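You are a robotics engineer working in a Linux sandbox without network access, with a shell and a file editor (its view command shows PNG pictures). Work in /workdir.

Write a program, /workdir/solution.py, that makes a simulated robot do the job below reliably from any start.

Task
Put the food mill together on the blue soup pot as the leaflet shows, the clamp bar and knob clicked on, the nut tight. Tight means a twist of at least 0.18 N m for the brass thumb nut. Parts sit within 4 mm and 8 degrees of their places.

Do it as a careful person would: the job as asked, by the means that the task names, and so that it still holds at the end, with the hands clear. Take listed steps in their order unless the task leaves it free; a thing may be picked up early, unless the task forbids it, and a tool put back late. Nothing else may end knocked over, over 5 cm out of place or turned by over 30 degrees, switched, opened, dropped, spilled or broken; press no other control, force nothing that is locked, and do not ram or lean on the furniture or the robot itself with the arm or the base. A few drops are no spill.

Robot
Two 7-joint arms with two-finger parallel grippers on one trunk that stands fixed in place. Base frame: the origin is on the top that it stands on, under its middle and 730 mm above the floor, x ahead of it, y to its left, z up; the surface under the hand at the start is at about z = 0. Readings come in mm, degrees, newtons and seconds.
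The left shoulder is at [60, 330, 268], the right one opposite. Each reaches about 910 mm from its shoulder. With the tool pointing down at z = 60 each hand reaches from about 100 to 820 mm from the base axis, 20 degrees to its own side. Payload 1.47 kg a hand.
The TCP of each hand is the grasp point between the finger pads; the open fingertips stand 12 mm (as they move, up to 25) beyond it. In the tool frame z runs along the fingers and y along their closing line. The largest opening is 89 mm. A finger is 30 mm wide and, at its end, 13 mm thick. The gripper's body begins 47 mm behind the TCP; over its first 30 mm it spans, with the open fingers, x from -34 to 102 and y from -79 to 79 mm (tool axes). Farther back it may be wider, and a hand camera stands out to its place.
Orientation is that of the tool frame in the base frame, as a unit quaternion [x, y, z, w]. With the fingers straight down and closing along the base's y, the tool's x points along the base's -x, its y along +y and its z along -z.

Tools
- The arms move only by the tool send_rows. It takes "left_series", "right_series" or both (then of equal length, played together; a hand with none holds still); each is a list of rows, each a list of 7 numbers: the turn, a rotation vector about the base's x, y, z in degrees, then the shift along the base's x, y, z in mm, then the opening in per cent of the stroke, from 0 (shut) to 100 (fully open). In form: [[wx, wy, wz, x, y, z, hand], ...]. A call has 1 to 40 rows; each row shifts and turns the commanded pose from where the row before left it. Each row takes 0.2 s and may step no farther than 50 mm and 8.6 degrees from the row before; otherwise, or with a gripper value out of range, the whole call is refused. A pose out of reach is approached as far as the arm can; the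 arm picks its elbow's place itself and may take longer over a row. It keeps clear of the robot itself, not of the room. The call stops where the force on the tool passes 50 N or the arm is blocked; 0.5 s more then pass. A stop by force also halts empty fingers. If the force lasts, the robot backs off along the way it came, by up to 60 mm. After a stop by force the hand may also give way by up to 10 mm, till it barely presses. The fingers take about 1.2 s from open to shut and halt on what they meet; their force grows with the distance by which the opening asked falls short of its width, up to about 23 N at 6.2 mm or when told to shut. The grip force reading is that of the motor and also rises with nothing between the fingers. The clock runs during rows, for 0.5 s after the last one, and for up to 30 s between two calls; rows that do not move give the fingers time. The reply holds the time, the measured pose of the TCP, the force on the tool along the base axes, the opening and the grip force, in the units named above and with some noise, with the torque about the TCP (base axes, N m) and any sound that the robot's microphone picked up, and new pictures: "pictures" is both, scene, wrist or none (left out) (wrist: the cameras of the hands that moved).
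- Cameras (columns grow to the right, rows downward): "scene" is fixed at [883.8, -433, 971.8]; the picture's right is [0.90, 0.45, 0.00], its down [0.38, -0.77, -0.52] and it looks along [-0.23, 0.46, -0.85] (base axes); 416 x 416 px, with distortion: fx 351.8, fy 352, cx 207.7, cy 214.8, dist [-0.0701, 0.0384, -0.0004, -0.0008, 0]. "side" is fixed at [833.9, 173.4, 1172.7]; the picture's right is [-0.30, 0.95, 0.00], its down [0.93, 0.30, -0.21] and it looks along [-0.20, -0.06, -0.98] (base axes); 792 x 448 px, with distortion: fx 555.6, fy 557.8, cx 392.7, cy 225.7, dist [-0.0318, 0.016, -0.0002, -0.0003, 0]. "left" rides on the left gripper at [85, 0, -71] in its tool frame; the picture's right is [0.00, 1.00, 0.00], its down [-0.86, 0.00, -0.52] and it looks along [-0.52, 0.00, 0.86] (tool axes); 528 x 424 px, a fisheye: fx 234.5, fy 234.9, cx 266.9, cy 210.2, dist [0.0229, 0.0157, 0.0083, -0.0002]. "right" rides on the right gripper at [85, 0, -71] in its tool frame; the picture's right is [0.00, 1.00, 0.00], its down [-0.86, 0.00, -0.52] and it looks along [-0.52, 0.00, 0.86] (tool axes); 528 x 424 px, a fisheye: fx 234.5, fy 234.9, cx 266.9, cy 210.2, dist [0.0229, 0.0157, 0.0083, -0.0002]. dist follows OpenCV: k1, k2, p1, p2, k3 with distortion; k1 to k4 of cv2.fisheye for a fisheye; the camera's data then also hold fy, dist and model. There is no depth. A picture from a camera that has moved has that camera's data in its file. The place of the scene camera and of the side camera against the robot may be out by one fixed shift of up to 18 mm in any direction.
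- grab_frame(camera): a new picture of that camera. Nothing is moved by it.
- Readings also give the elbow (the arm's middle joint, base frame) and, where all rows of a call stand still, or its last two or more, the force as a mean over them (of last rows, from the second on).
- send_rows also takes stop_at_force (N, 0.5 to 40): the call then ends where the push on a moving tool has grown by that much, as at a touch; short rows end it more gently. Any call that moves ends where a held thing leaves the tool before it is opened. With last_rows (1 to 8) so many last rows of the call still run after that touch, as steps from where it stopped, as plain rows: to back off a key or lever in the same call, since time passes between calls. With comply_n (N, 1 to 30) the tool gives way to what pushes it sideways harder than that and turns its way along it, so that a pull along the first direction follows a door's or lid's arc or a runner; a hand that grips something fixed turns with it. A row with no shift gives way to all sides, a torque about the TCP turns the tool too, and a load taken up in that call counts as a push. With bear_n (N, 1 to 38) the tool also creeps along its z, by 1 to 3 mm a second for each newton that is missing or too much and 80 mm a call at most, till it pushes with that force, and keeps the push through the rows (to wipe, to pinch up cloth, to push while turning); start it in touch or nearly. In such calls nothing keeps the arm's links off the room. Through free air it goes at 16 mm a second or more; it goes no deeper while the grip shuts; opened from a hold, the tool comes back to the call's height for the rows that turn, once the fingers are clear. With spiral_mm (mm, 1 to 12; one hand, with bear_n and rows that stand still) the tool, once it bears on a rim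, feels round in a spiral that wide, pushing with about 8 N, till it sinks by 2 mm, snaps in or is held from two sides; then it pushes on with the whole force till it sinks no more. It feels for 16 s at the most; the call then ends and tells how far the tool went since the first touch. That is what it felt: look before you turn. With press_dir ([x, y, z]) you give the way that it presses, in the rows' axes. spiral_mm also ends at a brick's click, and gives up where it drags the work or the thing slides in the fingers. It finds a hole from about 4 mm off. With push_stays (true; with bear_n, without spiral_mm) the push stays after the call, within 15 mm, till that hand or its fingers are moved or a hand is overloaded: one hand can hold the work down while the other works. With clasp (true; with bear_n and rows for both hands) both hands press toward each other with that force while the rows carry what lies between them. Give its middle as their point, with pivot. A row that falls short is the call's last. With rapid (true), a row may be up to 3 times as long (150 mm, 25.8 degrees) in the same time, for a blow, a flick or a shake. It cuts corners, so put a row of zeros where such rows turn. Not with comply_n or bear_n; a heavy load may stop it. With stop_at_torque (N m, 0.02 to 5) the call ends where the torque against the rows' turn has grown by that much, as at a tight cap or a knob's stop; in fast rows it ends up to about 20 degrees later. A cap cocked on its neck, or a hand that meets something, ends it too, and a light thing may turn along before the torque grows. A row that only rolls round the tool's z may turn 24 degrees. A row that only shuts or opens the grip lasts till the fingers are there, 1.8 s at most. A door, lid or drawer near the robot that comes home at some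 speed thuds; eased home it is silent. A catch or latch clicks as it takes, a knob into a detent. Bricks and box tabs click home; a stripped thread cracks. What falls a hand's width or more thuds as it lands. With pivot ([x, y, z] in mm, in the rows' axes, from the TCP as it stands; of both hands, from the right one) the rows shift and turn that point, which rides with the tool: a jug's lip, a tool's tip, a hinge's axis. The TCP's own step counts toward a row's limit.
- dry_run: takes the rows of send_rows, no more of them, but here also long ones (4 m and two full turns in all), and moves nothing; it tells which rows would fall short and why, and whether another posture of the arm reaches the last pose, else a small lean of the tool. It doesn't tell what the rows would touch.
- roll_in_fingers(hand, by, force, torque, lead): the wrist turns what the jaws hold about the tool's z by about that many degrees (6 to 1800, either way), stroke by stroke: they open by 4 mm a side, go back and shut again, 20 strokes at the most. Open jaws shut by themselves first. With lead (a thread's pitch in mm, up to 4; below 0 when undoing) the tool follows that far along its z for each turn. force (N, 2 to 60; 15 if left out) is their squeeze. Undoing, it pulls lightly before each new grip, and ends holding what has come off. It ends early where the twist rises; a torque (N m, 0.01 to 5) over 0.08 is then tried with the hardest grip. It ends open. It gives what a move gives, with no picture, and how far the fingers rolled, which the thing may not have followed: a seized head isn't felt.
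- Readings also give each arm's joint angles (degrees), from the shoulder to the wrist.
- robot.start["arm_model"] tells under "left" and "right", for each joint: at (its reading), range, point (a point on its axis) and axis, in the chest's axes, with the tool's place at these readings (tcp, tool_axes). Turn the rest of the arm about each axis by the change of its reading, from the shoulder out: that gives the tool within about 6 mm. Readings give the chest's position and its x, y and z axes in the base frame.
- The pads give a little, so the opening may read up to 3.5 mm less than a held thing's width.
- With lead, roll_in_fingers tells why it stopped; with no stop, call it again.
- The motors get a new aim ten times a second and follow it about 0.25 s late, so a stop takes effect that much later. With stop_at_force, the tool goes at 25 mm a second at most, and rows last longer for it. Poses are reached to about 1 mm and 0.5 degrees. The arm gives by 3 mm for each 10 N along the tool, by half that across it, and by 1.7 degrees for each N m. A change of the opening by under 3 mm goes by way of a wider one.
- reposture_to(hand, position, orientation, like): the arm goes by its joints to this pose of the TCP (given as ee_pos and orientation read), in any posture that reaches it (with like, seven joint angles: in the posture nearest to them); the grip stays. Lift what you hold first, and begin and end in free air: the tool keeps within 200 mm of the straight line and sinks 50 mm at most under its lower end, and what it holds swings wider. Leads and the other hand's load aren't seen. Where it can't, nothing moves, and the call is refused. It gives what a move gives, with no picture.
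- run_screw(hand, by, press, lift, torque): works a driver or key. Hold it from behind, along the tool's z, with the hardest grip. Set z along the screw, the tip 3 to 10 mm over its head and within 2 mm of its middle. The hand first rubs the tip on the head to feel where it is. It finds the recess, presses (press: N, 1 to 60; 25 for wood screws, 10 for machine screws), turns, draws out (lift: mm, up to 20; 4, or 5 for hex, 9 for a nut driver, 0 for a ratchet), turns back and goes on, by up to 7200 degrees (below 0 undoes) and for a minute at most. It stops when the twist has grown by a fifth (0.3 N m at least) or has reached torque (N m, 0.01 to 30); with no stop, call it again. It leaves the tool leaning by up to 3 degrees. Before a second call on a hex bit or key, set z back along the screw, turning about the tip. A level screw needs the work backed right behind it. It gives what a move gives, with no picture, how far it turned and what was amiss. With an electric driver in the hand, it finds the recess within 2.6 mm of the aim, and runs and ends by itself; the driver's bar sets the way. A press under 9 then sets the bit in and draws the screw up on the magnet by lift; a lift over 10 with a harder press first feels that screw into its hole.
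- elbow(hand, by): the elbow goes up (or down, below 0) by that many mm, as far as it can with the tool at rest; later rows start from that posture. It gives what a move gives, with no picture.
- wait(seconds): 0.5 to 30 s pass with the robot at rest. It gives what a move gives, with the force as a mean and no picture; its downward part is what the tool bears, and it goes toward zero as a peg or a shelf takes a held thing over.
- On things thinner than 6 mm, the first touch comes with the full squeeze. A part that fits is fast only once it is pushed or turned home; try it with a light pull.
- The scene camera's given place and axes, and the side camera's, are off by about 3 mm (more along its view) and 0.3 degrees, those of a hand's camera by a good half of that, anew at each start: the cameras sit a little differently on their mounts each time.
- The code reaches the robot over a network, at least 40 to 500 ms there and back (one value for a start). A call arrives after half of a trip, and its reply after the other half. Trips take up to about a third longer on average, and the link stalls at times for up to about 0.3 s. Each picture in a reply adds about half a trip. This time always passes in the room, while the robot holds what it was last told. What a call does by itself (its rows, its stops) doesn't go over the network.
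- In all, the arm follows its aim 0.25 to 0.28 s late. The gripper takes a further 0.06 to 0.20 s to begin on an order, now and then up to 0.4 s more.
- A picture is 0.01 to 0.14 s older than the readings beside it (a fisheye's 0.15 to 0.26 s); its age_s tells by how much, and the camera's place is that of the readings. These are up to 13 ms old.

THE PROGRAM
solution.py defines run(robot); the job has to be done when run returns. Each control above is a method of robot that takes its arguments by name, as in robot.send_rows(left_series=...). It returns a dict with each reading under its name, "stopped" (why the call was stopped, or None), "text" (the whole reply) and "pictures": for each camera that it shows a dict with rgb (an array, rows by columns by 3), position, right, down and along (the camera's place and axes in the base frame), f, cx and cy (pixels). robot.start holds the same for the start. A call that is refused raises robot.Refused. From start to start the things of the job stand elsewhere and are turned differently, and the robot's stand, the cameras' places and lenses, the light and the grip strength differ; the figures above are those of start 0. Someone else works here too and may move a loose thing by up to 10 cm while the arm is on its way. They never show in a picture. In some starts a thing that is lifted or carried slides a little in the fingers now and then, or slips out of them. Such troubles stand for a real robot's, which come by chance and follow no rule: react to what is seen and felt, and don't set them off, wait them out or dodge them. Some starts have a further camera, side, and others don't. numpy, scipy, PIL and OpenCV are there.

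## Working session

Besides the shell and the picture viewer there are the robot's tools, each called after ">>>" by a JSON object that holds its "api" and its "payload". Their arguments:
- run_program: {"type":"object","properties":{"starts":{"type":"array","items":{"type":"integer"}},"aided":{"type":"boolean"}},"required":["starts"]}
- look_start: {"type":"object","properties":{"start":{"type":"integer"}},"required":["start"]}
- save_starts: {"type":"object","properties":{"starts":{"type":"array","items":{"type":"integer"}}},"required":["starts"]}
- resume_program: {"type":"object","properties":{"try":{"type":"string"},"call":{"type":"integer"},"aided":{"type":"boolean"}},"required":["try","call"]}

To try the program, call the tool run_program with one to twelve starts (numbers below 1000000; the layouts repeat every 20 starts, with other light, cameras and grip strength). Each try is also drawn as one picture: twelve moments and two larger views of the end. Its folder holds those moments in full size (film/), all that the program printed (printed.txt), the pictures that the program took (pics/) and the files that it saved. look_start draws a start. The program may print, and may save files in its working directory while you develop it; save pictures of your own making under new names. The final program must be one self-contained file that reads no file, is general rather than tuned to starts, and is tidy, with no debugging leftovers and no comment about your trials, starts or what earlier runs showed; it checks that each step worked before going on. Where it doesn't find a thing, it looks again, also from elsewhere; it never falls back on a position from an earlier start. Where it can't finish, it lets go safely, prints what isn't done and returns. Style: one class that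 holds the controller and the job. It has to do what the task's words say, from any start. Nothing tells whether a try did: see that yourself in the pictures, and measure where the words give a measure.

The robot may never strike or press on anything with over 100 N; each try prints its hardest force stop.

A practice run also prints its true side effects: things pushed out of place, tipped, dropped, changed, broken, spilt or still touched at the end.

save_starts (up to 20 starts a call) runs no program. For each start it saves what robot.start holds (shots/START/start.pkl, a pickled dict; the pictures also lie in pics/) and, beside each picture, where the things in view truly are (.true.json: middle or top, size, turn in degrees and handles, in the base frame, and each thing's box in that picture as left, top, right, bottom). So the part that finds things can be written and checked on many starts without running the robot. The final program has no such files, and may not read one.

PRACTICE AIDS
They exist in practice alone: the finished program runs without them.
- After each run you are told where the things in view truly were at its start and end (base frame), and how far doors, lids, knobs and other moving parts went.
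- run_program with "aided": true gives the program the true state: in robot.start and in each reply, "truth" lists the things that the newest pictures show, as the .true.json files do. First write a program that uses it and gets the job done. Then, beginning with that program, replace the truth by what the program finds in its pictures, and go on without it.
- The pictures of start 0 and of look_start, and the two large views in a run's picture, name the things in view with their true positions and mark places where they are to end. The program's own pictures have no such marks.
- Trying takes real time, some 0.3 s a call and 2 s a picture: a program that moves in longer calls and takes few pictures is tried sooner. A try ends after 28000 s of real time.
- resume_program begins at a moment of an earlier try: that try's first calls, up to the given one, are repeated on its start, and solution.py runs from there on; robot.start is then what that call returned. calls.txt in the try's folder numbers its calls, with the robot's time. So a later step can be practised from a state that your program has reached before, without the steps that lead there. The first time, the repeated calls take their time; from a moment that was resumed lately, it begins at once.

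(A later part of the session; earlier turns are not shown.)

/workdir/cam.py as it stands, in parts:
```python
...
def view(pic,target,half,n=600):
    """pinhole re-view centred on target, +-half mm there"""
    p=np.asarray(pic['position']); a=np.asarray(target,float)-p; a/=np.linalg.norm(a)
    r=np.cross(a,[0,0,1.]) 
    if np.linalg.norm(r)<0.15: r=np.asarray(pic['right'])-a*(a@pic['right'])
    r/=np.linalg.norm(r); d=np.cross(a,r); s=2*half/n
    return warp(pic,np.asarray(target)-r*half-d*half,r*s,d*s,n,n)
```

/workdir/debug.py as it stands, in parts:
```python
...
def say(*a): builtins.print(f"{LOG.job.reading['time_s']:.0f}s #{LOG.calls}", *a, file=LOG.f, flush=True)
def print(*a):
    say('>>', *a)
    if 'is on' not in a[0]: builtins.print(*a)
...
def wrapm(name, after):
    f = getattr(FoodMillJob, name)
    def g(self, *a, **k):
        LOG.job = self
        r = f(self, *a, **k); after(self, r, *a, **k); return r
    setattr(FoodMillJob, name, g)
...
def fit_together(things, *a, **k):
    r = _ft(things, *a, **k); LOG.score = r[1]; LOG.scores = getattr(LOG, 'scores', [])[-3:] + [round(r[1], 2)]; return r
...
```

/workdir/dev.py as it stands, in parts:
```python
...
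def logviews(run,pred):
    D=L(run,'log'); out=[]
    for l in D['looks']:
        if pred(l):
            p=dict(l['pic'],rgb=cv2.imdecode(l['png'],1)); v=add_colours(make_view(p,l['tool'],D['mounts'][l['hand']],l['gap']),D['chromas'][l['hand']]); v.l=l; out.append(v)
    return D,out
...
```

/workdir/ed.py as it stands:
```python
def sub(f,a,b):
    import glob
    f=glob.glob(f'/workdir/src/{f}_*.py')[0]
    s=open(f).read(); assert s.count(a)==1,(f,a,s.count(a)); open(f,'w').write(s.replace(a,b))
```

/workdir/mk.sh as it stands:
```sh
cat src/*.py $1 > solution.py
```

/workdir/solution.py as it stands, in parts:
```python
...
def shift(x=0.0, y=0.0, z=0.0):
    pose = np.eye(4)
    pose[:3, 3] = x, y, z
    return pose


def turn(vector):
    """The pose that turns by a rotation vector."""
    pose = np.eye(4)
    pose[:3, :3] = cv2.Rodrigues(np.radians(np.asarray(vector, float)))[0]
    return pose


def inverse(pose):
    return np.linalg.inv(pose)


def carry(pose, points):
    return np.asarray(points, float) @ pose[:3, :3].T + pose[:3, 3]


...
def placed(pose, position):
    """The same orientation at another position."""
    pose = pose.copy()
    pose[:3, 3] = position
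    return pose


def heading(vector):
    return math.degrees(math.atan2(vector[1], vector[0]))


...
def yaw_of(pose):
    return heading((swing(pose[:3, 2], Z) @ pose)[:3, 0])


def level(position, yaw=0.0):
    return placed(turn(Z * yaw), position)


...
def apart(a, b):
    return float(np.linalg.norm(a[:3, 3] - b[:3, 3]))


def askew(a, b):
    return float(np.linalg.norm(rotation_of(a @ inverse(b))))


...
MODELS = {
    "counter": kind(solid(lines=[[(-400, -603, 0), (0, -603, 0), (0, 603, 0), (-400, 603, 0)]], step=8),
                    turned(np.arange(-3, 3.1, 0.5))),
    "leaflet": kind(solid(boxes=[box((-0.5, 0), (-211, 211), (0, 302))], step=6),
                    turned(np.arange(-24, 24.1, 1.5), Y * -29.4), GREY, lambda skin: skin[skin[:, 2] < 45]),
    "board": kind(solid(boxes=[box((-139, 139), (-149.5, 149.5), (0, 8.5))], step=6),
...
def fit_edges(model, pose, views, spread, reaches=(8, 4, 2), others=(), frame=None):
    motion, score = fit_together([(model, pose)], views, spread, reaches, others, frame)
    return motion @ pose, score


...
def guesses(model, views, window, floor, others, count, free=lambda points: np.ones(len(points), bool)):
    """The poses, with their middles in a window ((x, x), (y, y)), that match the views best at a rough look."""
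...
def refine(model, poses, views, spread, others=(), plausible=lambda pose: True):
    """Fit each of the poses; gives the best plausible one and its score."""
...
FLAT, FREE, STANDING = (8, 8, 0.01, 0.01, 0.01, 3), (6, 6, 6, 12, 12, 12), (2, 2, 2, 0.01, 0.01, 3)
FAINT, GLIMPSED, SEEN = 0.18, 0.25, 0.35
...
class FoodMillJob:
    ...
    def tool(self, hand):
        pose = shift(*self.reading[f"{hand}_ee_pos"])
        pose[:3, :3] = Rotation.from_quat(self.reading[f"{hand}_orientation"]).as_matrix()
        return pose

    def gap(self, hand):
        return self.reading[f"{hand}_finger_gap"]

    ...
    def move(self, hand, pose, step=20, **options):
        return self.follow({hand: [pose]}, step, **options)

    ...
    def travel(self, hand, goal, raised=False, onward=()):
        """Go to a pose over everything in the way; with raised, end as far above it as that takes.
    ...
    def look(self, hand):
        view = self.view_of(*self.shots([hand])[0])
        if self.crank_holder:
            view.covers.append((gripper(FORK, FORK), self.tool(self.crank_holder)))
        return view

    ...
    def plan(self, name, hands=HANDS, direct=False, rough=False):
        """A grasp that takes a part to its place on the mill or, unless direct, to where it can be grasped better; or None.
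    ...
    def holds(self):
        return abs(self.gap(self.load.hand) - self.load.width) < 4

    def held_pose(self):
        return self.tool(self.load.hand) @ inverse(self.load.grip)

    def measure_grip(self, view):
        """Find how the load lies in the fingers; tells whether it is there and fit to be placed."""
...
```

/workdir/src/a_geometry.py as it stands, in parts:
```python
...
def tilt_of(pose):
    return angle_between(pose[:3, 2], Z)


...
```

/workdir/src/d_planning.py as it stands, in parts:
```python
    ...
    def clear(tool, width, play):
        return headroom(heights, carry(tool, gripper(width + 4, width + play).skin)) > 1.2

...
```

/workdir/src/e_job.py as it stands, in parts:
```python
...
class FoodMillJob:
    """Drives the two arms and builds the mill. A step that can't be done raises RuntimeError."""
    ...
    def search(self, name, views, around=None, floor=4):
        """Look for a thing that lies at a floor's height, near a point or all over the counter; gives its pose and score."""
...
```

View /workdir/v/a.png

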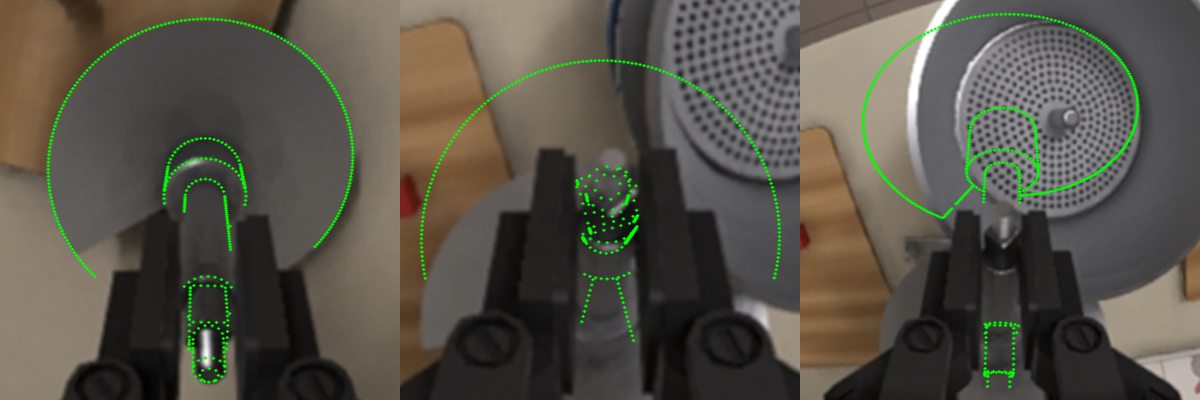

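```bash
cd /workdir; cp -r src old/src_039; diff runs/039_start86/solution.py solution.py && echo same; cat > e30.py <<'E'
from ed import sub
sub('e','''        """Find how the load lies in the fingers; tells whether it is there and fit to be placed."""
        load, model = self.load, MODELS[self.load.name]
        expected = view.tool @ inverse(load.grip)
        frame = level(carry(view.tool, (0, 0, 12)), heading(view.tool[:3, 1]) - 90)
        slips, spread, trust = [shift(), shift(z=-5), turn(Y * 8), turn(Y * -8)], (0.8, 0.4, 2.5, 1.5, 3, 3), 0.04
        if load.name == "spring":
            slips, spread, trust = slips[:2], (0.1, 0.4, 0.8, 0.5, 0.3, 3), 0.15
        if load.name == "hopper":
            slips, spread, trust = slips + [turn(X * sag) for sag in (3, -3, 6, -6)], (0.8, 0.8, 1.5, 4, 3, 3), 0.02
        fits = [fit_edges(model, frame @ slip @ inverse(frame) @ expected, [view], spread, (6, 4, 2, 2), frame=frame)
                for slip in slips]
        pose, score = max(fits, key=lambda fit: fit[1] + trust * (fit is fits[0]))
        if score < FAINT or not self.holds():
            return False
        load.grip = inverse(pose) @ view.tool
        return True
''','''        """Find how the load lies in the fingers; tells whether it is there and has slid too little to need a new grasp."""
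        load, model = self.load, MODELS[self.load.name]
        expected = view.tool @ inverse(load.grip)
        frame = level(carry(view.tool, (0, 0, 12)), heading(view.tool[:3, 1]) - 90)
        slips, spread, trust = [shift(), shift(z=-5), turn(Y * 8), turn(Y * -8)], (0.8, 0.4, 2.5, 1.5, 3, 3), 0.04
        if load.name == "spring":
            slips, spread, trust = slips[:2], (0.1, 0.4, 0.8, 0.5, 0.3, 3), 0.15
        if load.name == "hopper":
            slips, spread, trust = slips + [turn(X * sag) for sag in (3, -3, 6, -6)], (0.8, 0.8, 1.5, 4, 3, 3), 0.02

        def best(slips):
            fits = [fit_edges(model, frame @ slip @ inverse(frame) @ expected, [view], spread, (6, 4, 2, 2), frame=frame)
                    for slip in slips]
            return max(fits, key=lambda fit: fit[1] + trust * (fit is fits[0]))

        pose, score = best(slips)
        if score < PLAIN and load.name not in ("spring", "hopper"):
            far = best([turn(Y * tilt) @ shift(z=-slide) for slide in range(0, 26, 5) for tilt in range(-36, 37, 12)])
            pose, score = far if far[1] > max(score + 0.1, SEEN) else (pose, score)
        if score < (FAINT if load.name in ("spring", "hopper", "crank") else SEEN) or not self.holds():
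            return False
        load.grip = inverse(pose) @ view.tool
        return apart(load.grip, load.first_grip) < 15 and askew(load.grip, load.first_grip) < 25
''')
sub('e','FAINT, GLIMPSED, SEEN = 0.18, 0.25, 0.35','FAINT, GLIMPSED, SEEN, PLAIN = 0.2, 0.25, 0.35, 0.5')
sub('e','''            plan.grip = inverse(plan.pose) @ self.tool(hand)
''','''            plan.grip = plan.first_grip = inverse(plan.pose) @ self.tool(hand)
''')
sub('e','''                if self.measure_grip(self.look(hand)):
                    return True
                if self.holds():
                    self.move(hand, grasp, 3, stop_at_force=3)
''','''                if self.measure_grip(self.look(hand)):
                    self.leave_edge()
                    return True
                if self.holds():
                    self.move(hand, plan.pose @ plan.grip, 3, stop_at_force=3)
''')
sub('e','''    def let_go(self, hand, gap, by=50):''','''    def leave_edge(self):
        """Bring a load that was taken near the counter's front edge in over the counter before it goes any higher."""
        hand, overhang = self.load.hand, self.held_pose()[0, 3] - self.counter[0, 3] + 130
        if overhang > 20:
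            self.travel(hand, shift(-overhang) @ self.aims[hand], raised=True)

    def let_go(self, hand, gap, by=50):''')
sub('e','''        """Put the load on the mill; tells whether it went home."""''','''        """Put the load on the mill; tells whether it went home. A catch may take only as the hand lifts again."""''')
sub('e','''            self.move(hand, placed(self.tool(hand), (stations[0] @ self.load.grip)[:3, 3]), 6)
''','''            low = self.tool(hand)
            for high in (shift(z=6) @ low, placed(low, (stations[0] @ self.load.grip)[:3, 3])):
                self.move(hand, high, 4)
                if clicks and self.catches >= catches:
                    self.move(hand, low, 3, stop_at_force=3)
                    return True
''')
sub('e','''        motion, score = fit_together([(MODELS[name], self.poses[name]) for name in large], views,
                                     (4, 4, 0.3, 0.05, 0.05, 3), (10, 5, 3, 2))
        if score < GLIMPSED:
            model, known = MODELS[large[0]], self.poses[large[0]]
            window = [(at - 135, at + 135) for at in carry(known, model.middle)[:2]]
            pose, score = refine(model, guesses(model, views, window, known[2, 3], (), 5), views, FLAT)
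            if score < GLIMPSED:
                return False
            motion = pose @ inverse(known)
        pot = self.poses["pot"]
''','''        model, known, pot = MODELS[large[0]], self.poses[large[0]], self.poses["pot"]
        motion, score = fit_together([(MODELS[name], self.poses[name]) for name in large], views,
                                     (4, 4, 0.3, 0.05, 0.05, 3), (10, 5, 3, 2))
        pose = motion @ known
        if score < GLIMPSED:
            window = [(at - 135, at + 135) for at in carry(known, model.middle)[:2]]
            pose, score = refine(model, guesses(model, views, window, known[2, 3], (), 5), views, FLAT)
            if score < GLIMPSED:
                return False
        motion = footprint(pose) @ inverse(footprint(known))
''')
sub('a','''def levelled(pose, pivot):''','''def footprint(pose):
    """The level pose on the counter under a pose."""
    return level((*pose[:2, 3], 0), yaw_of(pose))


def levelled(pose, pivot):''')
sub('c','''    return share(model.colour) > 0.2''','''    return name == "hopper" or share(model.colour) > 0.2''')
E
python e30.py; grep -n "FAINT" src/*.py; cat >> debug.py <<'E'
wrapm('close_at', lambda s, r, hand, grasp, gap: gap in (22, 24) and s.load is None and say('  close_at', r, s.gap(hand), (s.tool(hand) - grasp)[:3, 3]))
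E
sh mk.sh debug.py; python -c "import ast;ast.parse(open('solution.py').read())"; rm -f trace.txt
```

```text
same
src/e_job.py:6:FAINT, GLIMPSED, SEEN, PLAIN = 0.2, 0.25, 0.35, 0.5
src/e_job.py:537:        if score < (FAINT if load.name in ("spring", "hopper", "crank") else SEEN) or not self.holds():
```

```bash
cd /workdir; cat > t74.py <<'E'
from dev import *
import os,re
_ft=fit_together; SC=[]
def fit_together(*a,**k):
    r=_ft(*a,**k); SC.append(r[1]); return r
for run in sorted(os.listdir('runs')):
    if run[:3] not in sys.argv[1:] or not os.path.exists(f'runs/{run}/log.pkl'): continue
    calls={int(m[1]) for l in open(f'runs/{run}/trace.txt') if (m:=re.search(r'#(\d+)   grip',l))}
    D,V=logviews(run,lambda l:l['load'] and l['call'] in calls)
    for v in V:
        l=v.l; J=FoodMillJob.__new__(FoodMillJob); J.load=SimpleNamespace(**l['load']); J.load.first_grip=g=J.load.grip; J.gap=lambda h:l['gap']
        SC.clear(); t=time.time(); r=J.measure_grip(v); n=J.load.name
        narrow=max(SC[:4]); 
        if not r or len(SC)>10 and max(SC[4:])>narrow+0.05:
            T=l['truth'].get(n); pose=v.tool@inverse(J.load.grip)
            print(run,l['call'],n,r,f'narrow {narrow:.2f} all {max(SC):.2f} moved {apart(g,J.load.grip):.1f} {askew(g,J.load.grip):.0f} holds {J.holds()} {time.time()-t:.1f}s', T and (carry(pose,MODELS[n].middle)-T['centre'],T['tilt'],round(tilt_of(pose))))
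E
python t74.py 035 036 037 & python t74.py 038 039 > v/o2.txt; wait; cat v/o2.txt
```

```text
Traceback (most recent call last):
  File "/workdir/t74.py", line 13, in <module>
    narrow=max(SC[:4]);
ValueError: max() iterable argument is empty
Traceback (most recent call last):
  File "/workdir/t74.py", line 13, in <module>
    narrow=max(SC[:4]);
ValueError: max() iterable argument is empty
```

```bash
cd /workdir; sed -i 's/^for run in sorted/import dev; dev.fit_together=fit_together\nfor run in sorted/' t74.py; python t74.py 035 036 037 & python t74.py 038 039 > v/o2.txt; wait; cat v/o2.txt
```

```text
035_start45 231 crank True narrow 0.40 all 0.48 moved 1.1 0 holds True 1.5s (array([-0.4 ,  0.36, -0.44]), 0, 0)
035_start50 194 crank True narrow 0.24 all 0.53 moved 3.4 7 holds True 1.9s (array([-2.48, -0.15, -5.47]), 11, 20)
036_start11 340 nut False narrow 0.18 all 0.62 moved 0.0 0 holds False 0.8s (array([ 0.59, -1.13, 25.47]), 0, 178)
036_start15 372 nut False narrow 0.14 all 0.69 moved 0.0 0 holds False 0.9s (array([ 1.97, -0.45, 23.22]), 90, 90)
037_start26 188 bar False narrow 0.27 all 0.40 moved 0.0 0 holds False 1.4s (array([ 3.37,  1.36, 23.65]), 0, 0)
037_start26 289 bar False narrow 0.31 all 0.36 moved 0.0 0 holds False 2.3s (array([  9.55, -11.52,  21.13]), 0, 93)
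037_start26 349 crank False narrow 0.44 all 0.68 moved 19.0 5 holds True 2.3s (array([-0.27,  0.67, -1.45]), 5, 5)
037_start36 276 bar False narrow 0.26 all 0.38 moved 24.8 12 holds True 1.5s (array([ -0.61,   1.61, -12.19]), 21, 82)
037_start36 278 bar False narrow 0.27 all 0.39 moved 25.2 9 holds True 1.9s (array([  0.06,   0.93, -13.55]), 25, 85)
037_start36 391 crank False narrow 0.32 all 0.47 moved 20.2 5 holds True 2.1s (array([-0.68, -0.54, -3.8 ]), 10, 5)
038_start61 192 crank True narrow 0.43 all 0.50 moved 1.1 0 holds True 2.0s None
039_start77 256 bar False narrow 0.18 all 0.26 moved 0.0 0 holds True 1.7s None
```

>>> {"api": "run_program", "payload": {"starts": [86,77,72,71,70]}}

```text
start 86: the program ran to its end; ended at 1267 s after 511 calls; force stops 0; side effects: none; picture: runs/040_start86/film.png
truly, at the start (base frame, mm): enamel soup pot middle [669.0, -30.0, 45.0], turned -112.0 degrees; mill hopper middle [485.0, -351.0, 44.0], turned -90.0 degrees; sieve disc middle [467.0, 186.0, 22.0], turned 88.0 degrees; mill paddle middle [406.0, 386.0, 65.0], turned 76.0 degrees; coil spring middle [474.0, -140.0, 15.0], turned 61.0 degrees; crank arm middle [527.0, 36.0, 15.0], turned 74.0 degrees; clamp bar middle [579.0, 257.0, 25.0], turned 88.0 degrees; brass thumb nut middle [520.0, -41.0, 8.0], turned 50.0 degrees; crank knob middle [586.0, -165.0, 13.0], turned 14.0 degrees; beech board middle [534.0, 259.0, 15.0], turned 88.0 degrees; leaflet middle [236.0, -44.0, 133.0], turned 81.0 degrees; beech board middle [530.0, -340.0, 5.0], turned 90.0 degrees
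truly, at the end (base frame, mm): enamel soup pot middle [640.0, -43.0, 45.0], turned -111.0 degrees; mill hopper middle [611.0, -72.0, 105.0], turned -134.0 degrees; sieve disc middle [639.0, -42.0, 87.0], turned 92.0 degrees; mill paddle middle [640.0, -43.0, 133.0], turned 132.0 degrees; coil spring middle [640.0, -42.0, 124.0], turned -12.0 degrees; crank arm middle [617.0, -23.0, 180.0], turned 139.0 degrees; clamp bar middle [639.0, -42.0, 147.0], turned 46.0 degrees; brass thumb nut middle [640.0, -43.0, 187.0], turned -90.0 degrees; crank knob middle [593.0, -2.0, 189.0], turned 3.0 degrees; beech board middle [530.0, -340.0, 5.0], turned 90.0 degrees; beech board middle [535.0, 259.0, 15.0], turned 88.0 degrees
The nut is tight.
The food mill is put together.

start 77: the program ran to its end; ended at 967 s after 464 calls; force stops 0; side effects: none; picture: runs/040_start77/film.png
truly, at the start (base frame, mm): enamel soup pot middle [583.0, -75.0, 45.0], turned 6.0 degrees; mill hopper middle [551.0, -495.0, 44.0], turned -93.0 degrees; sieve disc middle [468.0, 126.0, 22.0], turned -114.0 degrees; mill paddle middle [427.0, 278.0, 65.0], turned -89.0 degrees; coil spring middle [706.0, -478.0, 15.0], turned 41.0 degrees; crank arm middle [685.0, 142.0, 24.0], turned -4.0 degrees; clamp bar middle [603.0, 341.0, 25.0], turned -34.0 degrees; brass thumb nut middle [371.0, -122.0, 8.0], turned -128.0 degrees; crank knob middle [684.0, 52.0, 19.0], turned -106.0 degrees; beech board middle [547.0, 265.0, 15.0], turned 98.0 degrees; leaflet middle [225.0, -2.0, 133.0], turned 90.0 degrees; beech board middle [519.0, -367.0, 5.0], turned 87.0 degrees
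truly, at the end (base frame, mm): enamel soup pot middle [583.0, -75.0, 45.0], turned 6.0 degrees; mill hopper middle [543.0, -66.0, 105.0], turned 169.0 degrees; sieve disc middle [582.0, -75.0, 87.0], turned -112.0 degrees; mill paddle middle [583.0, -75.0, 133.0], turned 78.0 degrees; coil spring middle [582.0, -75.0, 124.0], turned 46.0 degrees; crank arm middle [587.0, -45.0, 180.0], turned 82.0 degrees; clamp bar middle [582.0, -74.0, 147.0], turned -11.0 degrees; brass thumb nut middle [583.0, -75.0, 187.0], turned 113.0 degrees; crank knob middle [592.0, -14.0, 189.0], turned -91.0 degrees; beech board middle [519.0, -367.0, 5.0], turned 87.0 degrees; beech board middle [547.0, 265.0, 15.0], turned 98.0 degrees
The nut is tight.
The food mill is put together.

start 72: the program ran to its end; ended at 959 s after 452 calls; force stops 0; side effects: none; picture: runs/040_start72/film.png
truly, at the start (base frame, mm): enamel soup pot middle [466.0, 54.0, 45.0], turned 91.0 degrees; mill hopper middle [418.0, -332.0, 44.0], turned -170.0 degrees; sieve disc middle [435.0, 302.0, 22.0], turned -169.0 degrees; mill paddle middle [532.0, 483.0, 65.0], turned -156.0 degrees; coil spring middle [676.0, -61.0, 15.0], turned -73.0 degrees; crank arm middle [598.0, 159.0, 18.0], turned -15.0 degrees; clamp bar middle [694.0, 200.0, 16.0], turned 94.0 degrees; brass thumb nut middle [475.0, -124.0, 17.0], turned -61.0 degrees; crank knob middle [440.0, -187.0, 28.0], turned 29.0 degrees; beech board middle [524.0, -268.0, 5.0], turned 97.0 degrees; beech board middle [525.0, 334.0, 15.0], turned 89.0 degrees; leaflet middle [208.0, 33.0, 133.0], turned 103.0 degrees
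truly, at the end (base frame, mm): enamel soup pot middle [466.0, 54.0, 45.0], turned 91.0 degrees; mill hopper middle [506.0, 42.0, 105.0], turned -17.0 degrees; sieve disc middle [468.0, 54.0, 87.0], turned -178.0 degrees; mill paddle middle [467.0, 54.0, 133.0], turned -108.0 degrees; coil spring middle [467.0, 54.0, 124.0], turned -72.0 degrees; crank arm middle [461.0, 25.0, 180.0], turned -103.0 degrees; clamp bar middle [467.0, 54.0, 147.0], turned 163.0 degrees; brass thumb nut middle [467.0, 54.0, 187.0], turned -143.0 degrees; crank knob middle [454.0, -6.0, 189.0], turned 30.0 degrees; beech board middle [524.0, -268.0, 5.0], turned 97.0 degrees; beech board middle [525.0, 334.0, 15.0], turned 89.0 degrees
The nut is tight.
The food mill is put together.

start 71: the program ran to its end; ended at 1101 s after 461 calls; force stops 0; side effects: none; picture: runs/040_start71/film.png
truly, at the start (base frame, mm): enamel soup pot middle [566.0, 69.0, 45.0], turned 6.0 degrees; mill hopper middle [488.0, -266.0, 44.0], turned -88.0 degrees; sieve disc middle [413.0, 188.0, 22.0], turned 2.0 degrees; mill paddle middle [404.0, 455.0, 65.0], turned -75.0 degrees; coil spring middle [709.0, -239.0, 15.0], turned -145.0 degrees; crank arm middle [685.0, 387.0, 21.0], turned 112.0 degrees; clamp bar middle [567.0, 293.0, 25.0], turned -172.0 degrees; brass thumb nut middle [693.0, -347.0, 8.0], turned 44.0 degrees; crank knob middle [439.0, 61.0, 19.0], turned -50.0 degrees; leaflet middle [214.0, 67.0, 133.0], turned 94.0 degrees; beech board middle [533.0, -254.0, 5.0], turned 92.0 degrees; beech board middle [530.0, 340.0, 15.0], turned 90.0 degrees
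truly, at the end (base frame, mm): enamel soup pot middle [566.0, 69.0, 45.0], turned 6.0 degrees; mill hopper middle [605.0, 56.0, 105.0], turned -19.0 degrees; sieve disc middle [567.0, 70.0, 87.0], turned 5.0 degrees; mill paddle middle [567.0, 69.0, 133.0], turned -111.0 degrees; coil spring middle [567.0, 69.0, 124.0], turned -156.0 degrees; crank arm middle [558.0, 40.0, 180.0], turned -107.0 degrees; clamp bar middle [566.0, 69.0, 147.0], turned 162.0 degrees; brass thumb nut middle [567.0, 69.0, 187.0], turned -76.0 degrees; crank knob middle [549.0, 10.0, 189.0], turned -51.0 degrees; beech board middle [533.0, -254.0, 5.0], turned 92.0 degrees; beech board middle [530.0, 340.0, 15.0], turned 90.0 degrees
The nut is tight.
The food mill is put together.

start 70: the program ran to its end; ended at 1231 s after 471 calls; force stops 0; side effects: none; picture: runs/040_start70/film.png
truly, at the start (base frame, mm): enamel soup pot middle [627.0, -37.0, 45.0], turned 145.0 degrees; mill hopper middle [495.0, -410.0, 44.0], turned -93.0 degrees; sieve disc middle [445.0, 107.0, 22.0], turned -173.0 degrees; mill paddle middle [415.0, 370.0, 65.0], turned 62.0 degrees; coil spring middle [458.0, -171.0, 15.0], turned -25.0 degrees; crank arm middle [679.0, 203.0, 24.0], turned -138.0 degrees; clamp bar middle [575.0, 372.0, 20.0], turned -62.0 degrees; brass thumb nut middle [429.0, -105.0, 8.0], turned 73.0 degrees; crank knob middle [512.0, -187.0, 28.0], turned 140.0 degrees; leaflet middle [237.0, -150.0, 133.0], turned 85.0 degrees; beech board middle [537.0, 241.0, 15.0], turned 91.0 degrees; beech board middle [539.0, -326.0, 5.0], turned 99.0 degrees
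truly, at the end (base frame, mm): enamel soup pot middle [627.0, -37.0, 45.0], turned 145.0 degrees; mill hopper middle [585.0, -35.0, 105.0], turned 179.0 degrees; sieve disc middle [627.0, -37.0, 87.0], turned -173.0 degrees; mill paddle middle [626.0, -37.0, 133.0], turned 87.0 degrees; coil spring middle [626.0, -37.0, 124.0], turned -27.0 degrees; crank arm middle [625.0, -6.0, 180.0], turned 93.0 degrees; clamp bar middle [626.0, -36.0, 147.0], turned -1.0 degrees; brass thumb nut middle [626.0, -37.0, 187.0], turned -55.0 degrees; crank knob middle [623.0, 25.0, 189.0], turned 124.0 degrees; beech board middle [539.0, -326.0, 5.0], turned 99.0 degrees; beech board middle [537.0, 241.0, 15.0], turned 91.0 degrees; leaflet middle [237.0, -150.0, 133.0], turned 85.0 degrees
The nut is tight.
The food mill is put together.
```

```bash
cd /workdir; for s in 86 77 72 71 70; do echo "== $s"; grep -E "!|False|None|slip|SHUT|SLID|set down|close_at|DRAWN|END|HOLD|survey|APPROACH|INSPECT" runs/040_start$s/trace.txt | grep -v "guarded\|heard: snap\|heard: click" | cut -c1-190; done
```

```text
== 86
14s #10 survey (0,)
82s #33   close_at True 5.6 [0.5 0.4 0.2]
87s #36 DRAWN [641.2 -42.3   0. ] y-0.0 t0.0 [-0. -0.  0.]
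120s #41 APPROACH hopper right final=True cost 44.2 w6 gap 22 grip [51.8 61.7 60.5] pitch 18 goalyaw -135 j [-10  24   1 101   9  71 -63]
143s #46   close_at True 6.2 [-0.6  1.1  0.6]
185s #70 APPROACH disc right final=True cost 5.5 w11.6 gap 27.6 grip [-0. -0. 29.] pitch 0 goalyaw 165 j [47 45  7 74 -6 62 42]
243s #102 APPROACH paddle left final=True cost 5.4 w12.4 gap 28.4 grip [ 1.2  0.7 78.9] pitch 10 goalyaw 135 j [ 18 -19 -34 150  -1  46 -88]
316s #130 APPROACH spring left final=True cost 9.0 w19.6 gap 35.6 grip [ 3.8 -6.6 29.5] pitch 10 goalyaw -150 j [ 67  41 -18  85   2  57  93]
385s #164 APPROACH bar left final=True cost 13.7 w26.6 gap 42.6 grip [-7.9  0.  32.7] pitch 32 goalyaw 45 j [ 33  31 -11 102 -27  63 -53]
446s #199 APPROACH crank left final=True cost 13.9 w7.6 gap 23.6 grip [57.   8.7 29.9] pitch 0 goalyaw 135 j [ 37  19  -9 110   4  51  28]
525s #238 APPROACH nut right final=True cost 14.4 w26.6 gap 42.6 grip [-2.7  0.  29.8] pitch 20 goalyaw -30 j [ 24  20  15 122 -40  36 -88]
589s #273 HOLD True left 8.7 gap 8.0 [ 20.  22.  -6. 117. 104.  61.  42.]
666s #291 turn_nut 720 None holder F [-0.3, -0.7, -0.2]
739s #308 turn_nut 720 None holder F [-0.2, -0.4, -0.2]
812s #325 turn_nut 720 None holder F [-0.2, 1.7, 2.9]
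1018s #382 APPROACH knob right final=False cost 35.1 w25.6 gap 41.6 grip [-18.1   0.   13.8] pitch 124 goalyaw 99 j [  2  30  -1 105  42  58  54]
1093s #412 set down
1120s #427 APPROACH knob left final=True cost 13.5 w25.6 gap 41.6 grip [-16.9   0.   27.5] pitch 66 goalyaw 45 j [  23   10  -20  132   30   40 -101]
1208s #480 INSPECT [3.4 0.7] [3.5 0.4] 13.3
1252s #504 INSPECT [0.7 0.7] [0.1 1. ] 1.0
1266s #511 END ['pot', 'hopper', 'disc', 'paddle', 'spring', 'bar', 'crank', 'nut', 'knob'] cpu 275 elbow-wall 172 j1 8.7 steps 30
== 77
15s #12 survey (0,)
15s #12 DRAWN [582.8 -75.2   0. ] y0.0 t0.0 [ 0.  0. -0.]
56s #20 APPROACH hopper right final=True cost 18.1 w6 gap 22 grip [-27.5  75.7  60.5] pitch 18 goalyaw 165 j [   4   46  -17   68    4   83 -118]
80s #25   close_at True 6.9 [-0.2  0.   1.4]
119s #49 APPROACH disc right final=True cost 5.5 w11.6 gap 27.6 grip [-0. -0. 29.] pitch 0 goalyaw -180 j [ 58  36 -13  90   9  55  30]
174s #84 APPROACH paddle left final=True cost 4.5 w12.4 gap 28.4 grip [ 0.  -0.  77.5] pitch 0 goalyaw 77 j [ 12 -12  -4 145  -1  47 -95]
237s #118 APPROACH spring right final=True cost 5.9 w19.6 gap 35.6 grip [-0.   0.  29.1] pitch 0 goalyaw -75 j [  -4   48  -14   72   12   62 -105]
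300s #155 APPROACH bar left final=True cost 7.1 w26.6 gap 42.6 grip [ 2.3  0.  33.2] pitch 10 goalyaw 167 j [  7  18 -11 120  17  35 -50]
354s #189 APPROACH crank left final=True cost 11.3 w22 gap 38 grip [ 0.  -0.  26.6] pitch 0 goalyaw 78 j [24 38 -8 86  6 56 10]
421s #228 APPROACH nut right final=True cost 9.1 w26.6 gap 42.6 grip [-4.8  1.3 26.4] pitch 0 goalyaw 135 j [ 32  -7   1 147   0  40 -93]
476s #261 HOLD True left 6.0 gap 8.3 [ 22.  40. -15.  91.  85.  88.  50.]
550s #279 turn_nut 720 None holder F [0.3, 0.3, -0.7]
622s #296 turn_nut 720 None holder F [-0.9, -0.8, 1.0]
694s #313 turn_nut 720 None holder F [0.2, 0.4, 2.4]
815s #371 APPROACH knob left final=True cost 5.3 w25.6 gap 41.6 grip [ 0.  -0.  29.5] pitch 0 goalyaw 75 j [ 35  54 -19  62  17  66  96]
883s #415 INSPECT [2.8 0. ] [4.  0.6] 12.1
921s #438 INSPECT [ 0.7 -0.2] [0.4 0.7] -2.9
959s #461 INSPECT [ 0.1 -0.3] [0.1 0.2] -1.3
967s #464 END ['pot', 'hopper', 'disc', 'paddle', 'spring', 'bar', 'crank', 'nut', 'knob'] cpu 156 elbow-wall 179 j1 5.6 steps 17
== 72
24s #19 survey (0,)
24s #19 DRAWN [465.9  54.3   0. ] y0.0 t0.0 [ 0. -0. -0.]
69s #30 APPROACH hopper right final=True cost 18.1 w6 gap 22 grip [-69.7 -40.3  60.5] pitch 18 goalyaw -15 j [ 41  23 -32 107   3  69  57]
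94s #35   close_at True 5.4 [-0.5 -1.2  1.7]
147s #65 APPROACH disc left final=True cost 6.7 w11.6 gap 27.6 grip [-0.  0. 29.] pitch 0 goalyaw 165 j [ 21  -5 -17 147  -2  38 -81]
200s #94 APPROACH paddle left final=True cost 8.2 w12.4 gap 28.4 grip [ 0.7  1.2 78.9] pitch 10 goalyaw -106 j [  15    9  -30  124   -7   45 -106]
268s #129 APPROACH spring right final=True cost 6.3 w19.6 gap 35.6 grip [-0.  -0.  30.6] pitch 0 goalyaw -135 j [ 24  49  -1  69   1  62 -67]
338s #168 APPROACH bar left final=True cost 20.2 w26.6 gap 42.6 grip [ 0.8  3.1 41.7] pitch 10 goalyaw 164 j [ 34  31 -25 108  38  28 -44]
418s #215 APPROACH crank right final=True cost 15.2 w7.6 gap 23.6 grip [64.5  4.3 32.9] pitch 0 goalyaw -104 j [ 37  44  -3  79  30  41 -44]
474s #246 APPROACH nut right final=True cost 7.7 w26.6 gap 42.6 grip [-0.   0.  26.4] pitch 0 goalyaw 135 j [ 67  14 -41 129  14  42  66]
524s #278 HOLD True right 6.0 gap 8.2 [ 44.   1. -25. 146. 111.  59.  32.]
600s #295 turn_nut 720 None holder F [-1.4, 0.2, -0.2]
672s #312 turn_nut 720 None holder F [1.0, -0.8, -0.7]
745s #329 turn_nut 720 None holder F [-0.3, -0.7, 1.9]
853s #387 APPROACH knob left final=True cost 4.0 w25.6 gap 41.6 grip [ 0.  -0.  29.5] pitch 0 goalyaw -45 j [ 43  42  15  80 -12  59  19]
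907s #421 INSPECT [-2.8 -0.8] [-2.5 -0.7] 3.0
946s #445 INSPECT [-1.1 -0.8] [-0.8 -1. ] -1.7
959s #452 END ['pot', 'hopper', 'disc', 'paddle', 'spring', 'bar', 'crank', 'nut', 'knob'] cpu 178 elbow-wall 272 j1 3.2 steps 39
== 71
20s #12 survey (0,)
20s #12 DRAWN [566.3  68.9   0. ] y0.0 t0.0 [ 0. -0. -0.]
62s #19 APPROACH hopper right final=True cost 17.8 w6 gap 22 grip [-69.7 -40.3  60.5] pitch 18 goalyaw -15 j [ 33   0   1 137 -25  47  20]
87s #24   close_at True 5.1 [ 1.2 -0.8  2.1]
130s #46 APPROACH disc right final=True cost 5.8 w11.6 gap 27.6 grip [-0.  0. 29.] pitch 0 goalyaw -90 j [ 43  32  13  99  -4  42 -24]
190s #77 APPROACH paddle left final=True cost 4.6 w12.4 gap 28.4 grip [ 0.  -0.  77.5] pitch 0 goalyaw -109 j [   6  -14  -26  146   -8   47 -104]
262s #109 APPROACH spring right final=True cost 6.6 w19.6 gap 35.6 grip [ 0.   0.  29.1] pitch 0 goalyaw 90 j [ 10  44  -3  76   2  59 -89]
337s #146 APPROACH bar left final=True cost 5.4 w26.6 gap 42.6 grip [ 0.  -0.  33.4] pitch 0 goalyaw -19 j [ 12  17  -9 118   4  45   9]
408s #184 APPROACH crank left final=True cost 23.5 w7.6 gap 23.6 grip [59.3  4.6 31.9] pitch 20 goalyaw -110 j [  16   38  -22   92   -4   52 -129]
495s #226 APPROACH nut right final=True cost 9.5 w26.6 gap 42.6 grip [-4.3 -2.5 26.4] pitch 0 goalyaw 150 j [ 11  43 -18  82  14  57  -9]
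556s #257 HOLD True right 7.0 gap 7.6 [ 22.  20.  -7. 121.  98.  67.  40.]
634s #274 turn_nut 720 None holder F [0.2, 0.2, -0.3]
703s #291 turn_nut 720 None holder F [0.1, 0.1, 0.9]
771s #308 turn_nut 720 None holder F [0.1, -0.9, 2.6]
915s #367 APPROACH knob right final=True cost 7.2 w25.6 gap 41.6 grip [-5.9 10.2 29.1] pitch 10 goalyaw 30 j [  44   21    6  117  -18   39 -104]
992s #407 INSPECT [-3.   0.9] [-2.4 -0.4] 9.2
1037s #430 INSPECT [-0.   0.6] [ 1.1 -0.1] -3.1
1084s #453 INSPECT [-0.2 -0.5] [-0.1 -0.7] 0.2
1101s #461 END ['pot', 'hopper', 'disc', 'paddle', 'spring', 'bar', 'crank', 'nut', 'knob'] cpu 192 elbow-wall 283 j1 -5.4 steps 16
== 70
15s #7 survey (0,)
15s #7 DRAWN [626.8 -37.6   0. ] y0.0 t0.0 [ 0.  0. -0.]
59s #15 APPROACH hopper right final=True cost 18.4 w6 gap 22 grip [-27.5  75.7  60.5] pitch 18 goalyaw 180 j [  23   35  -29   89   10   77 -114]
84s #20   close_at True 6.9 [-0.6 -0.2  1.3]
129s #43 APPROACH disc right final=True cost 5.5 w11.6 gap 27.6 grip [-0.  0. 29.] pitch 0 goalyaw -150 j [ 74  34 -30  98  20  54  10]
197s #78 APPROACH paddle left final=True cost 5.2 w12.4 gap 28.4 grip [ 1.2  0.7 78.9] pitch 10 goalyaw 91 j [  23  -16  -35  147    1   48 -100]
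290s #115 APPROACH spring None
314s #125 survey (0,)
405s #150 APPROACH spring right final=True cost 8.8 w19.6 gap 35.6 grip [ 2.  -7.4 29.5] pitch 10 goalyaw -15 j [ 31   8  -8 128  15  39 115]
497s #194 APPROACH bar left final=True cost 7.5 w26.6 gap 42.6 grip [ 2.3  0.  33.2] pitch 10 goalyaw -179 j [  3  16 -13 123  24  39 -90]
564s #228 APPROACH crank left final=True cost 14.4 w7.6 gap 23.6 grip [64.2  0.  29.7] pitch 10 goalyaw 90 j [ 27  45 -17  74  10  70  35]
646s #267 APPROACH nut right final=True cost 8.2 w26.6 gap 42.6 grip [ 0.  -0.  26.4] pitch 0 goalyaw 165 j [ 20   7  12 136  -2  37 -58]
715s #301 HOLD True left 6.3 gap 7.8 [13. 35. -8. 98. 87. 77. 49.]
797s #319 turn_nut 720 None holder F [0.7, -0.4, 0.2]
874s #336 turn_nut 720 None holder F [-0.1, -0.1, -1.3]
951s #353 turn_nut 720 None holder F [0.1, 0.5, 1.3]
1098s #406 APPROACH knob right final=True cost 6.1 w25.6 gap 41.6 grip [ 1.2 -1.2 29.3] pitch 10 goalyaw -75 j [ 14   9   4 132  -4  35   2]
1174s #443 INSPECT [ 1.4 -1.3] [ 0.6 -0.7] 5.1
1220s #467 INSPECT [ 0.3 -0.9] [-0.1  0. ] -0.9
1231s #471 END ['pot', 'hopper', 'disc', 'paddle', 'spring', 'bar', 'crank', 'nut', 'knob'] cpu 221 elbow-wall 178 j1 2.1 steps 8
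```

```bash
cd /workdir; for f in runs/0[234]*/trace.txt; do if grep -q "slipped out\|pick_up False" $f; then echo "== $f $(tail -1 $f | cut -c1-110)"; grep -n "slipped out\|pick_up False\|Stopped" $f | cut -c1-120 | head -5; fi; done 2>/dev/null | head -120; ls runs | wc -l
```

```text
== runs/022_start19/trace.txt 967s #434 END ['pot', 'hopper', 'disc', 'paddle', 'spring', 'bar', 'crank', 'nut', 'knob'] cpu 162 elbow-wall 
16:139s #59 pick_up False gap 28.0
== runs/022_start2/trace.txt 1044s #461 END ['pot', 'hopper', 'disc', 'paddle', 'spring', 'bar', 'crank', 'nut', 'knob'] cpu 184 elbow-wall
67:378s #192 pick_up False gap 23.2
== runs/022_start7/trace.txt 991s #468 END ['pot', 'hopper', 'disc', 'paddle', 'spring', 'bar', 'crank', 'nut', 'knob'] cpu 172 elbow-wall 
39:227s #114 pick_up False gap 27.7
== runs/023_start11/trace.txt 1251s #508 END ['pot', 'hopper', 'disc', 'paddle', 'spring', 'bar', 'crank', 'nut', 'knob'] cpu 229 elbow-wall
103:620s #276 >> The nut slipped out of the fingers.
== runs/023_start16/trace.txt 750s #282 END ['pot', 'hopper', 'disc', 'paddle', 'spring', 'bar', 'crank'] cpu 372 elbow-wall 289 j1 -8.8 ste
79:502s #233 pick_up False gap 42.7
91:708s #276 >> Stopped: there is no way to grasp the nut. Not done: putting the nut on, putting the knob on, tightening
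== runs/024_start16/trace.txt 1189s #498 END ['pot', 'hopper', 'disc', 'paddle', 'spring', 'bar', 'crank', 'nut', 'knob'] cpu 182 elbow-wall
18:150s #59 pick_up False gap 28.0
123:934s #373 >> The knob slipped out of the fingers.
== runs/025_start13/trace.txt 907s #448 END ['pot', 'hopper', 'disc', 'paddle', 'spring', 'bar', 'crank', 'nut'] cpu 169 elbow-wall 289 j1 -
70:389s #202 pick_up False gap 38.1
89:476s #253 pick_up False gap 42.5
== runs/026_start13/trace.txt 1217s #566 END ['pot', 'hopper', 'disc', 'paddle', 'spring', 'bar', 'crank', 'nut'] cpu 238 elbow-wall 229 j1 
70:368s #200 >> The crank slipped out of the fingers.
89:492s #250 >> The crank slipped out of the fingers.
199:1200s #555 >> Stopped: experiment over. Not done: putting the knob on, setting the mill true.
== runs/028_start15/trace.txt 1002s #435 END ['pot', 'hopper', 'disc', 'paddle', 'spring', 'bar', 'crank', 'nut'] cpu 142 elbow-wall 230 j1 
18:146s #61 pick_up False gap 28.2
162:980s #422 >> Stopped: experiment over. Not done: putting the knob on, setting the mill true.
== runs/031_start23/trace.txt 1061s #471 END ['pot', 'hopper', 'disc', 'paddle', 'spring', 'bar', 'crank', 'nut', 'knob'] cpu 222 elbow-wall
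35:232s #99 >> The paddle slipped out of the fingers.
== runs/034_start8/trace.txt 300s #115 END ['pot', 'hopper'] cpu 224 elbow-wall 292 j1 -1.4 steps 12
9:105s #31 >> The hopper slipped out of the fingers.
== runs/035_start42/trace.txt 1148s #591 END ['pot', 'hopper', 'disc', 'paddle', 'spring', 'bar', 'crank'] cpu 344 elbow-wall 182 j1 6.7 ste
93:537s #255 >> The nut slipped out of the fingers.
131:720s #358 >> The nut slipped out of the fingers.
230:1143s #588 >> Stopped: the nut won't go in its place. Not done: putting the nut on, putting the knob on, tightening 
== runs/035_start45/trace.txt 1168s #489 END ['pot', 'hopper', 'disc', 'paddle', 'spring', 'bar', 'crank', 'nut', 'knob'] cpu 268 elbow-wall
71:456s #203 pick_up False gap 24.0
== runs/035_start48/trace.txt 1063s #474 END ['pot', 'hopper', 'disc', 'paddle', 'spring', 'bar', 'crank', 'nut', 'knob'] cpu 228 elbow-wall
58:350s #163 pick_up False gap 42.6
== runs/035_start58/trace.txt 1178s #470 END ['pot', 'hopper', 'disc', 'paddle', 'spring', 'bar', 'crank', 'nut', 'knob'] cpu 568 elbow-wall
42:323s #121 pick_up False gap 28.7
== runs/036_start11/trace.txt 1812s #679 END ['pot', 'hopper', 'disc', 'paddle', 'spring', 'bar', 'crank', 'nut', 'knob'] cpu 538 elbow-wall
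86:533s #236 >> The nut slipped out of the fingers.
123:869s #342 pick_up False gap 42.4
== runs/036_start13/trace.txt 1459s #630 END ['pot', 'hopper', 'disc', 'paddle', 'spring', 'bar', 'crank', 'nut', 'knob'] cpu 539 elbow-wall
105:603s #289 >> The nut slipped out of the fingers.
== runs/036_start15/trace.txt 1286s #589 END ['pot', 'hopper', 'disc', 'paddle', 'spring', 'bar', 'crank'] cpu 467 elbow-wall 212 j1 -5.3 st
105:625s #284 >> The nut slipped out of the fingers.
135:862s #374 pick_up False gap 42.8
199:1048s #491 >> The nut slipped out of the fingers.
234:1263s #582 >> Stopped: the nut is nowhere to be seen. Not done: putting the nut on, putting the knob on, tightening 
== runs/037_start22/trace.txt 335s #106 END ['pot', 'hopper'] cpu 334 elbow-wall 189 j1 9.8 steps 12
20:158s #59 >> The disc slipped out of the fingers.
51:296s #101 >> Stopped: there is no way to grasp the disc. Not done: putting the disc on, putting the paddle on, puttin
== runs/037_start26/trace.txt 1875s #820 END ['pot', 'hopper', 'disc', 'paddle', 'spring', 'bar'] cpu 799 elbow-wall 171 j1 1.0 steps 63
20:142s #59 >> The disc slipped out of the fingers.
73:382s #190 pick_up False gap 42.5
79:412s #208 >> The bar slipped out of the fingers.
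94:476s #242 >> The bar slipped out of the fingers.
113:632s #291 pick_up False gap 41.9
== runs/037_start36/trace.txt 1627s #796 END ['pot', 'hopper', 'disc', 'paddle', 'spring', 'bar', 'crank', 'nut', 'knob'] cpu 354 elbow-wall
59:330s #168 >> The bar slipped out of the fingers.
129:807s #394 >> The crank slipped out of the fingers.
196:1320s #595 >> The knob slipped out of the fingers.
== runs/037_start37/trace.txt 1257s #563 END ['pot', 'hopper', 'disc', 'paddle', 'spring', 'bar', 'crank', 'nut', 'knob'] cpu 230 elbow-wall
45:284s #129 >> The spring slipped out of the fingers.
56:345s #156 pick_up False gap 36.0
76:447s #214 >> The bar slipped out of the fingers.
162:1078s #464 >> The knob slipped out of the fingers.
== runs/037_start39/trace.txt 1515s #609 END ['pot', 'hopper', 'disc', 'paddle'] cpu 996 elbow-wall 258 j1 -2.3 steps 54
21:149s #61 >> The disc slipped out of the fingers.
61:318s #151 >> The spring slipped out of the fingers.
234:1504s #604 >> Stopped: the spring won't go in its place. Not done: putting the spring on, putting the bar on, puttin
== runs/038_start62/trace.txt 1114s #494 END ['pot', 'hopper', 'disc', 'paddle', 'spring', 'bar', 'crank', 'nut', 'knob'] cpu 180 elbow-wall
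68:365s #192 pick_up False gap 23.4
== runs/038_start65/trace.txt 1205s #405 END ['pot', 'hopper', 'disc', 'paddle'] cpu 820 elbow-wall 232 j1 -24.5 steps 25
31:225s #95 >> The paddle slipped out of the fingers.
150:1167s #401 >> Stopped: there is no way to grasp the spring. Not done: putting the spring on, putting the bar on, put
== runs/038_start68/trace.txt 1114s #466 END ['pot', 'hopper', 'disc', 'paddle', 'spring', 'bar', 'crank', 'nut', 'knob'] cpu 174 elbow-wall
16:162s #63 pick_up False gap 27.8
71:465s #215 pick_up False gap 31.7
74:489s #227 pick_up False gap 23.0
== runs/038_start69/trace.txt 1060s #485 END ['pot', 'hopper', 'disc', 'paddle', 'spring', 'bar', 'crank', 'nut', 'knob'] cpu 189 elbow-wall
64:385s #185 pick_up False gap 43.0
== runs/039_start71/trace.txt 3003s #877 END ['pot', 'hopper', 'disc', 'paddle', 'spring', 'bar'] cpu 792 elbow-wall 206 j1 -5.1 steps 129
75:696s #196 >> The crank slipped out of the fingers.
261:2990s #874 >> Stopped: the crank won't go in its place. Not done: putting the crank on, putting the nut on, putting 
== runs/039_start77/trace.txt 1358s #414 END ['pot', 'hopper', 'disc', 'paddle', 'spring'] cpu 400 elbow-wall 174 j1 4.4 steps 19
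20:189s #69 >> The disc slipped out of the fingers.
156:1333s #411 >> Stopped: the bar is nowhere to be seen. Not done: putting the bar on, putting the crank on, putting th
131
```

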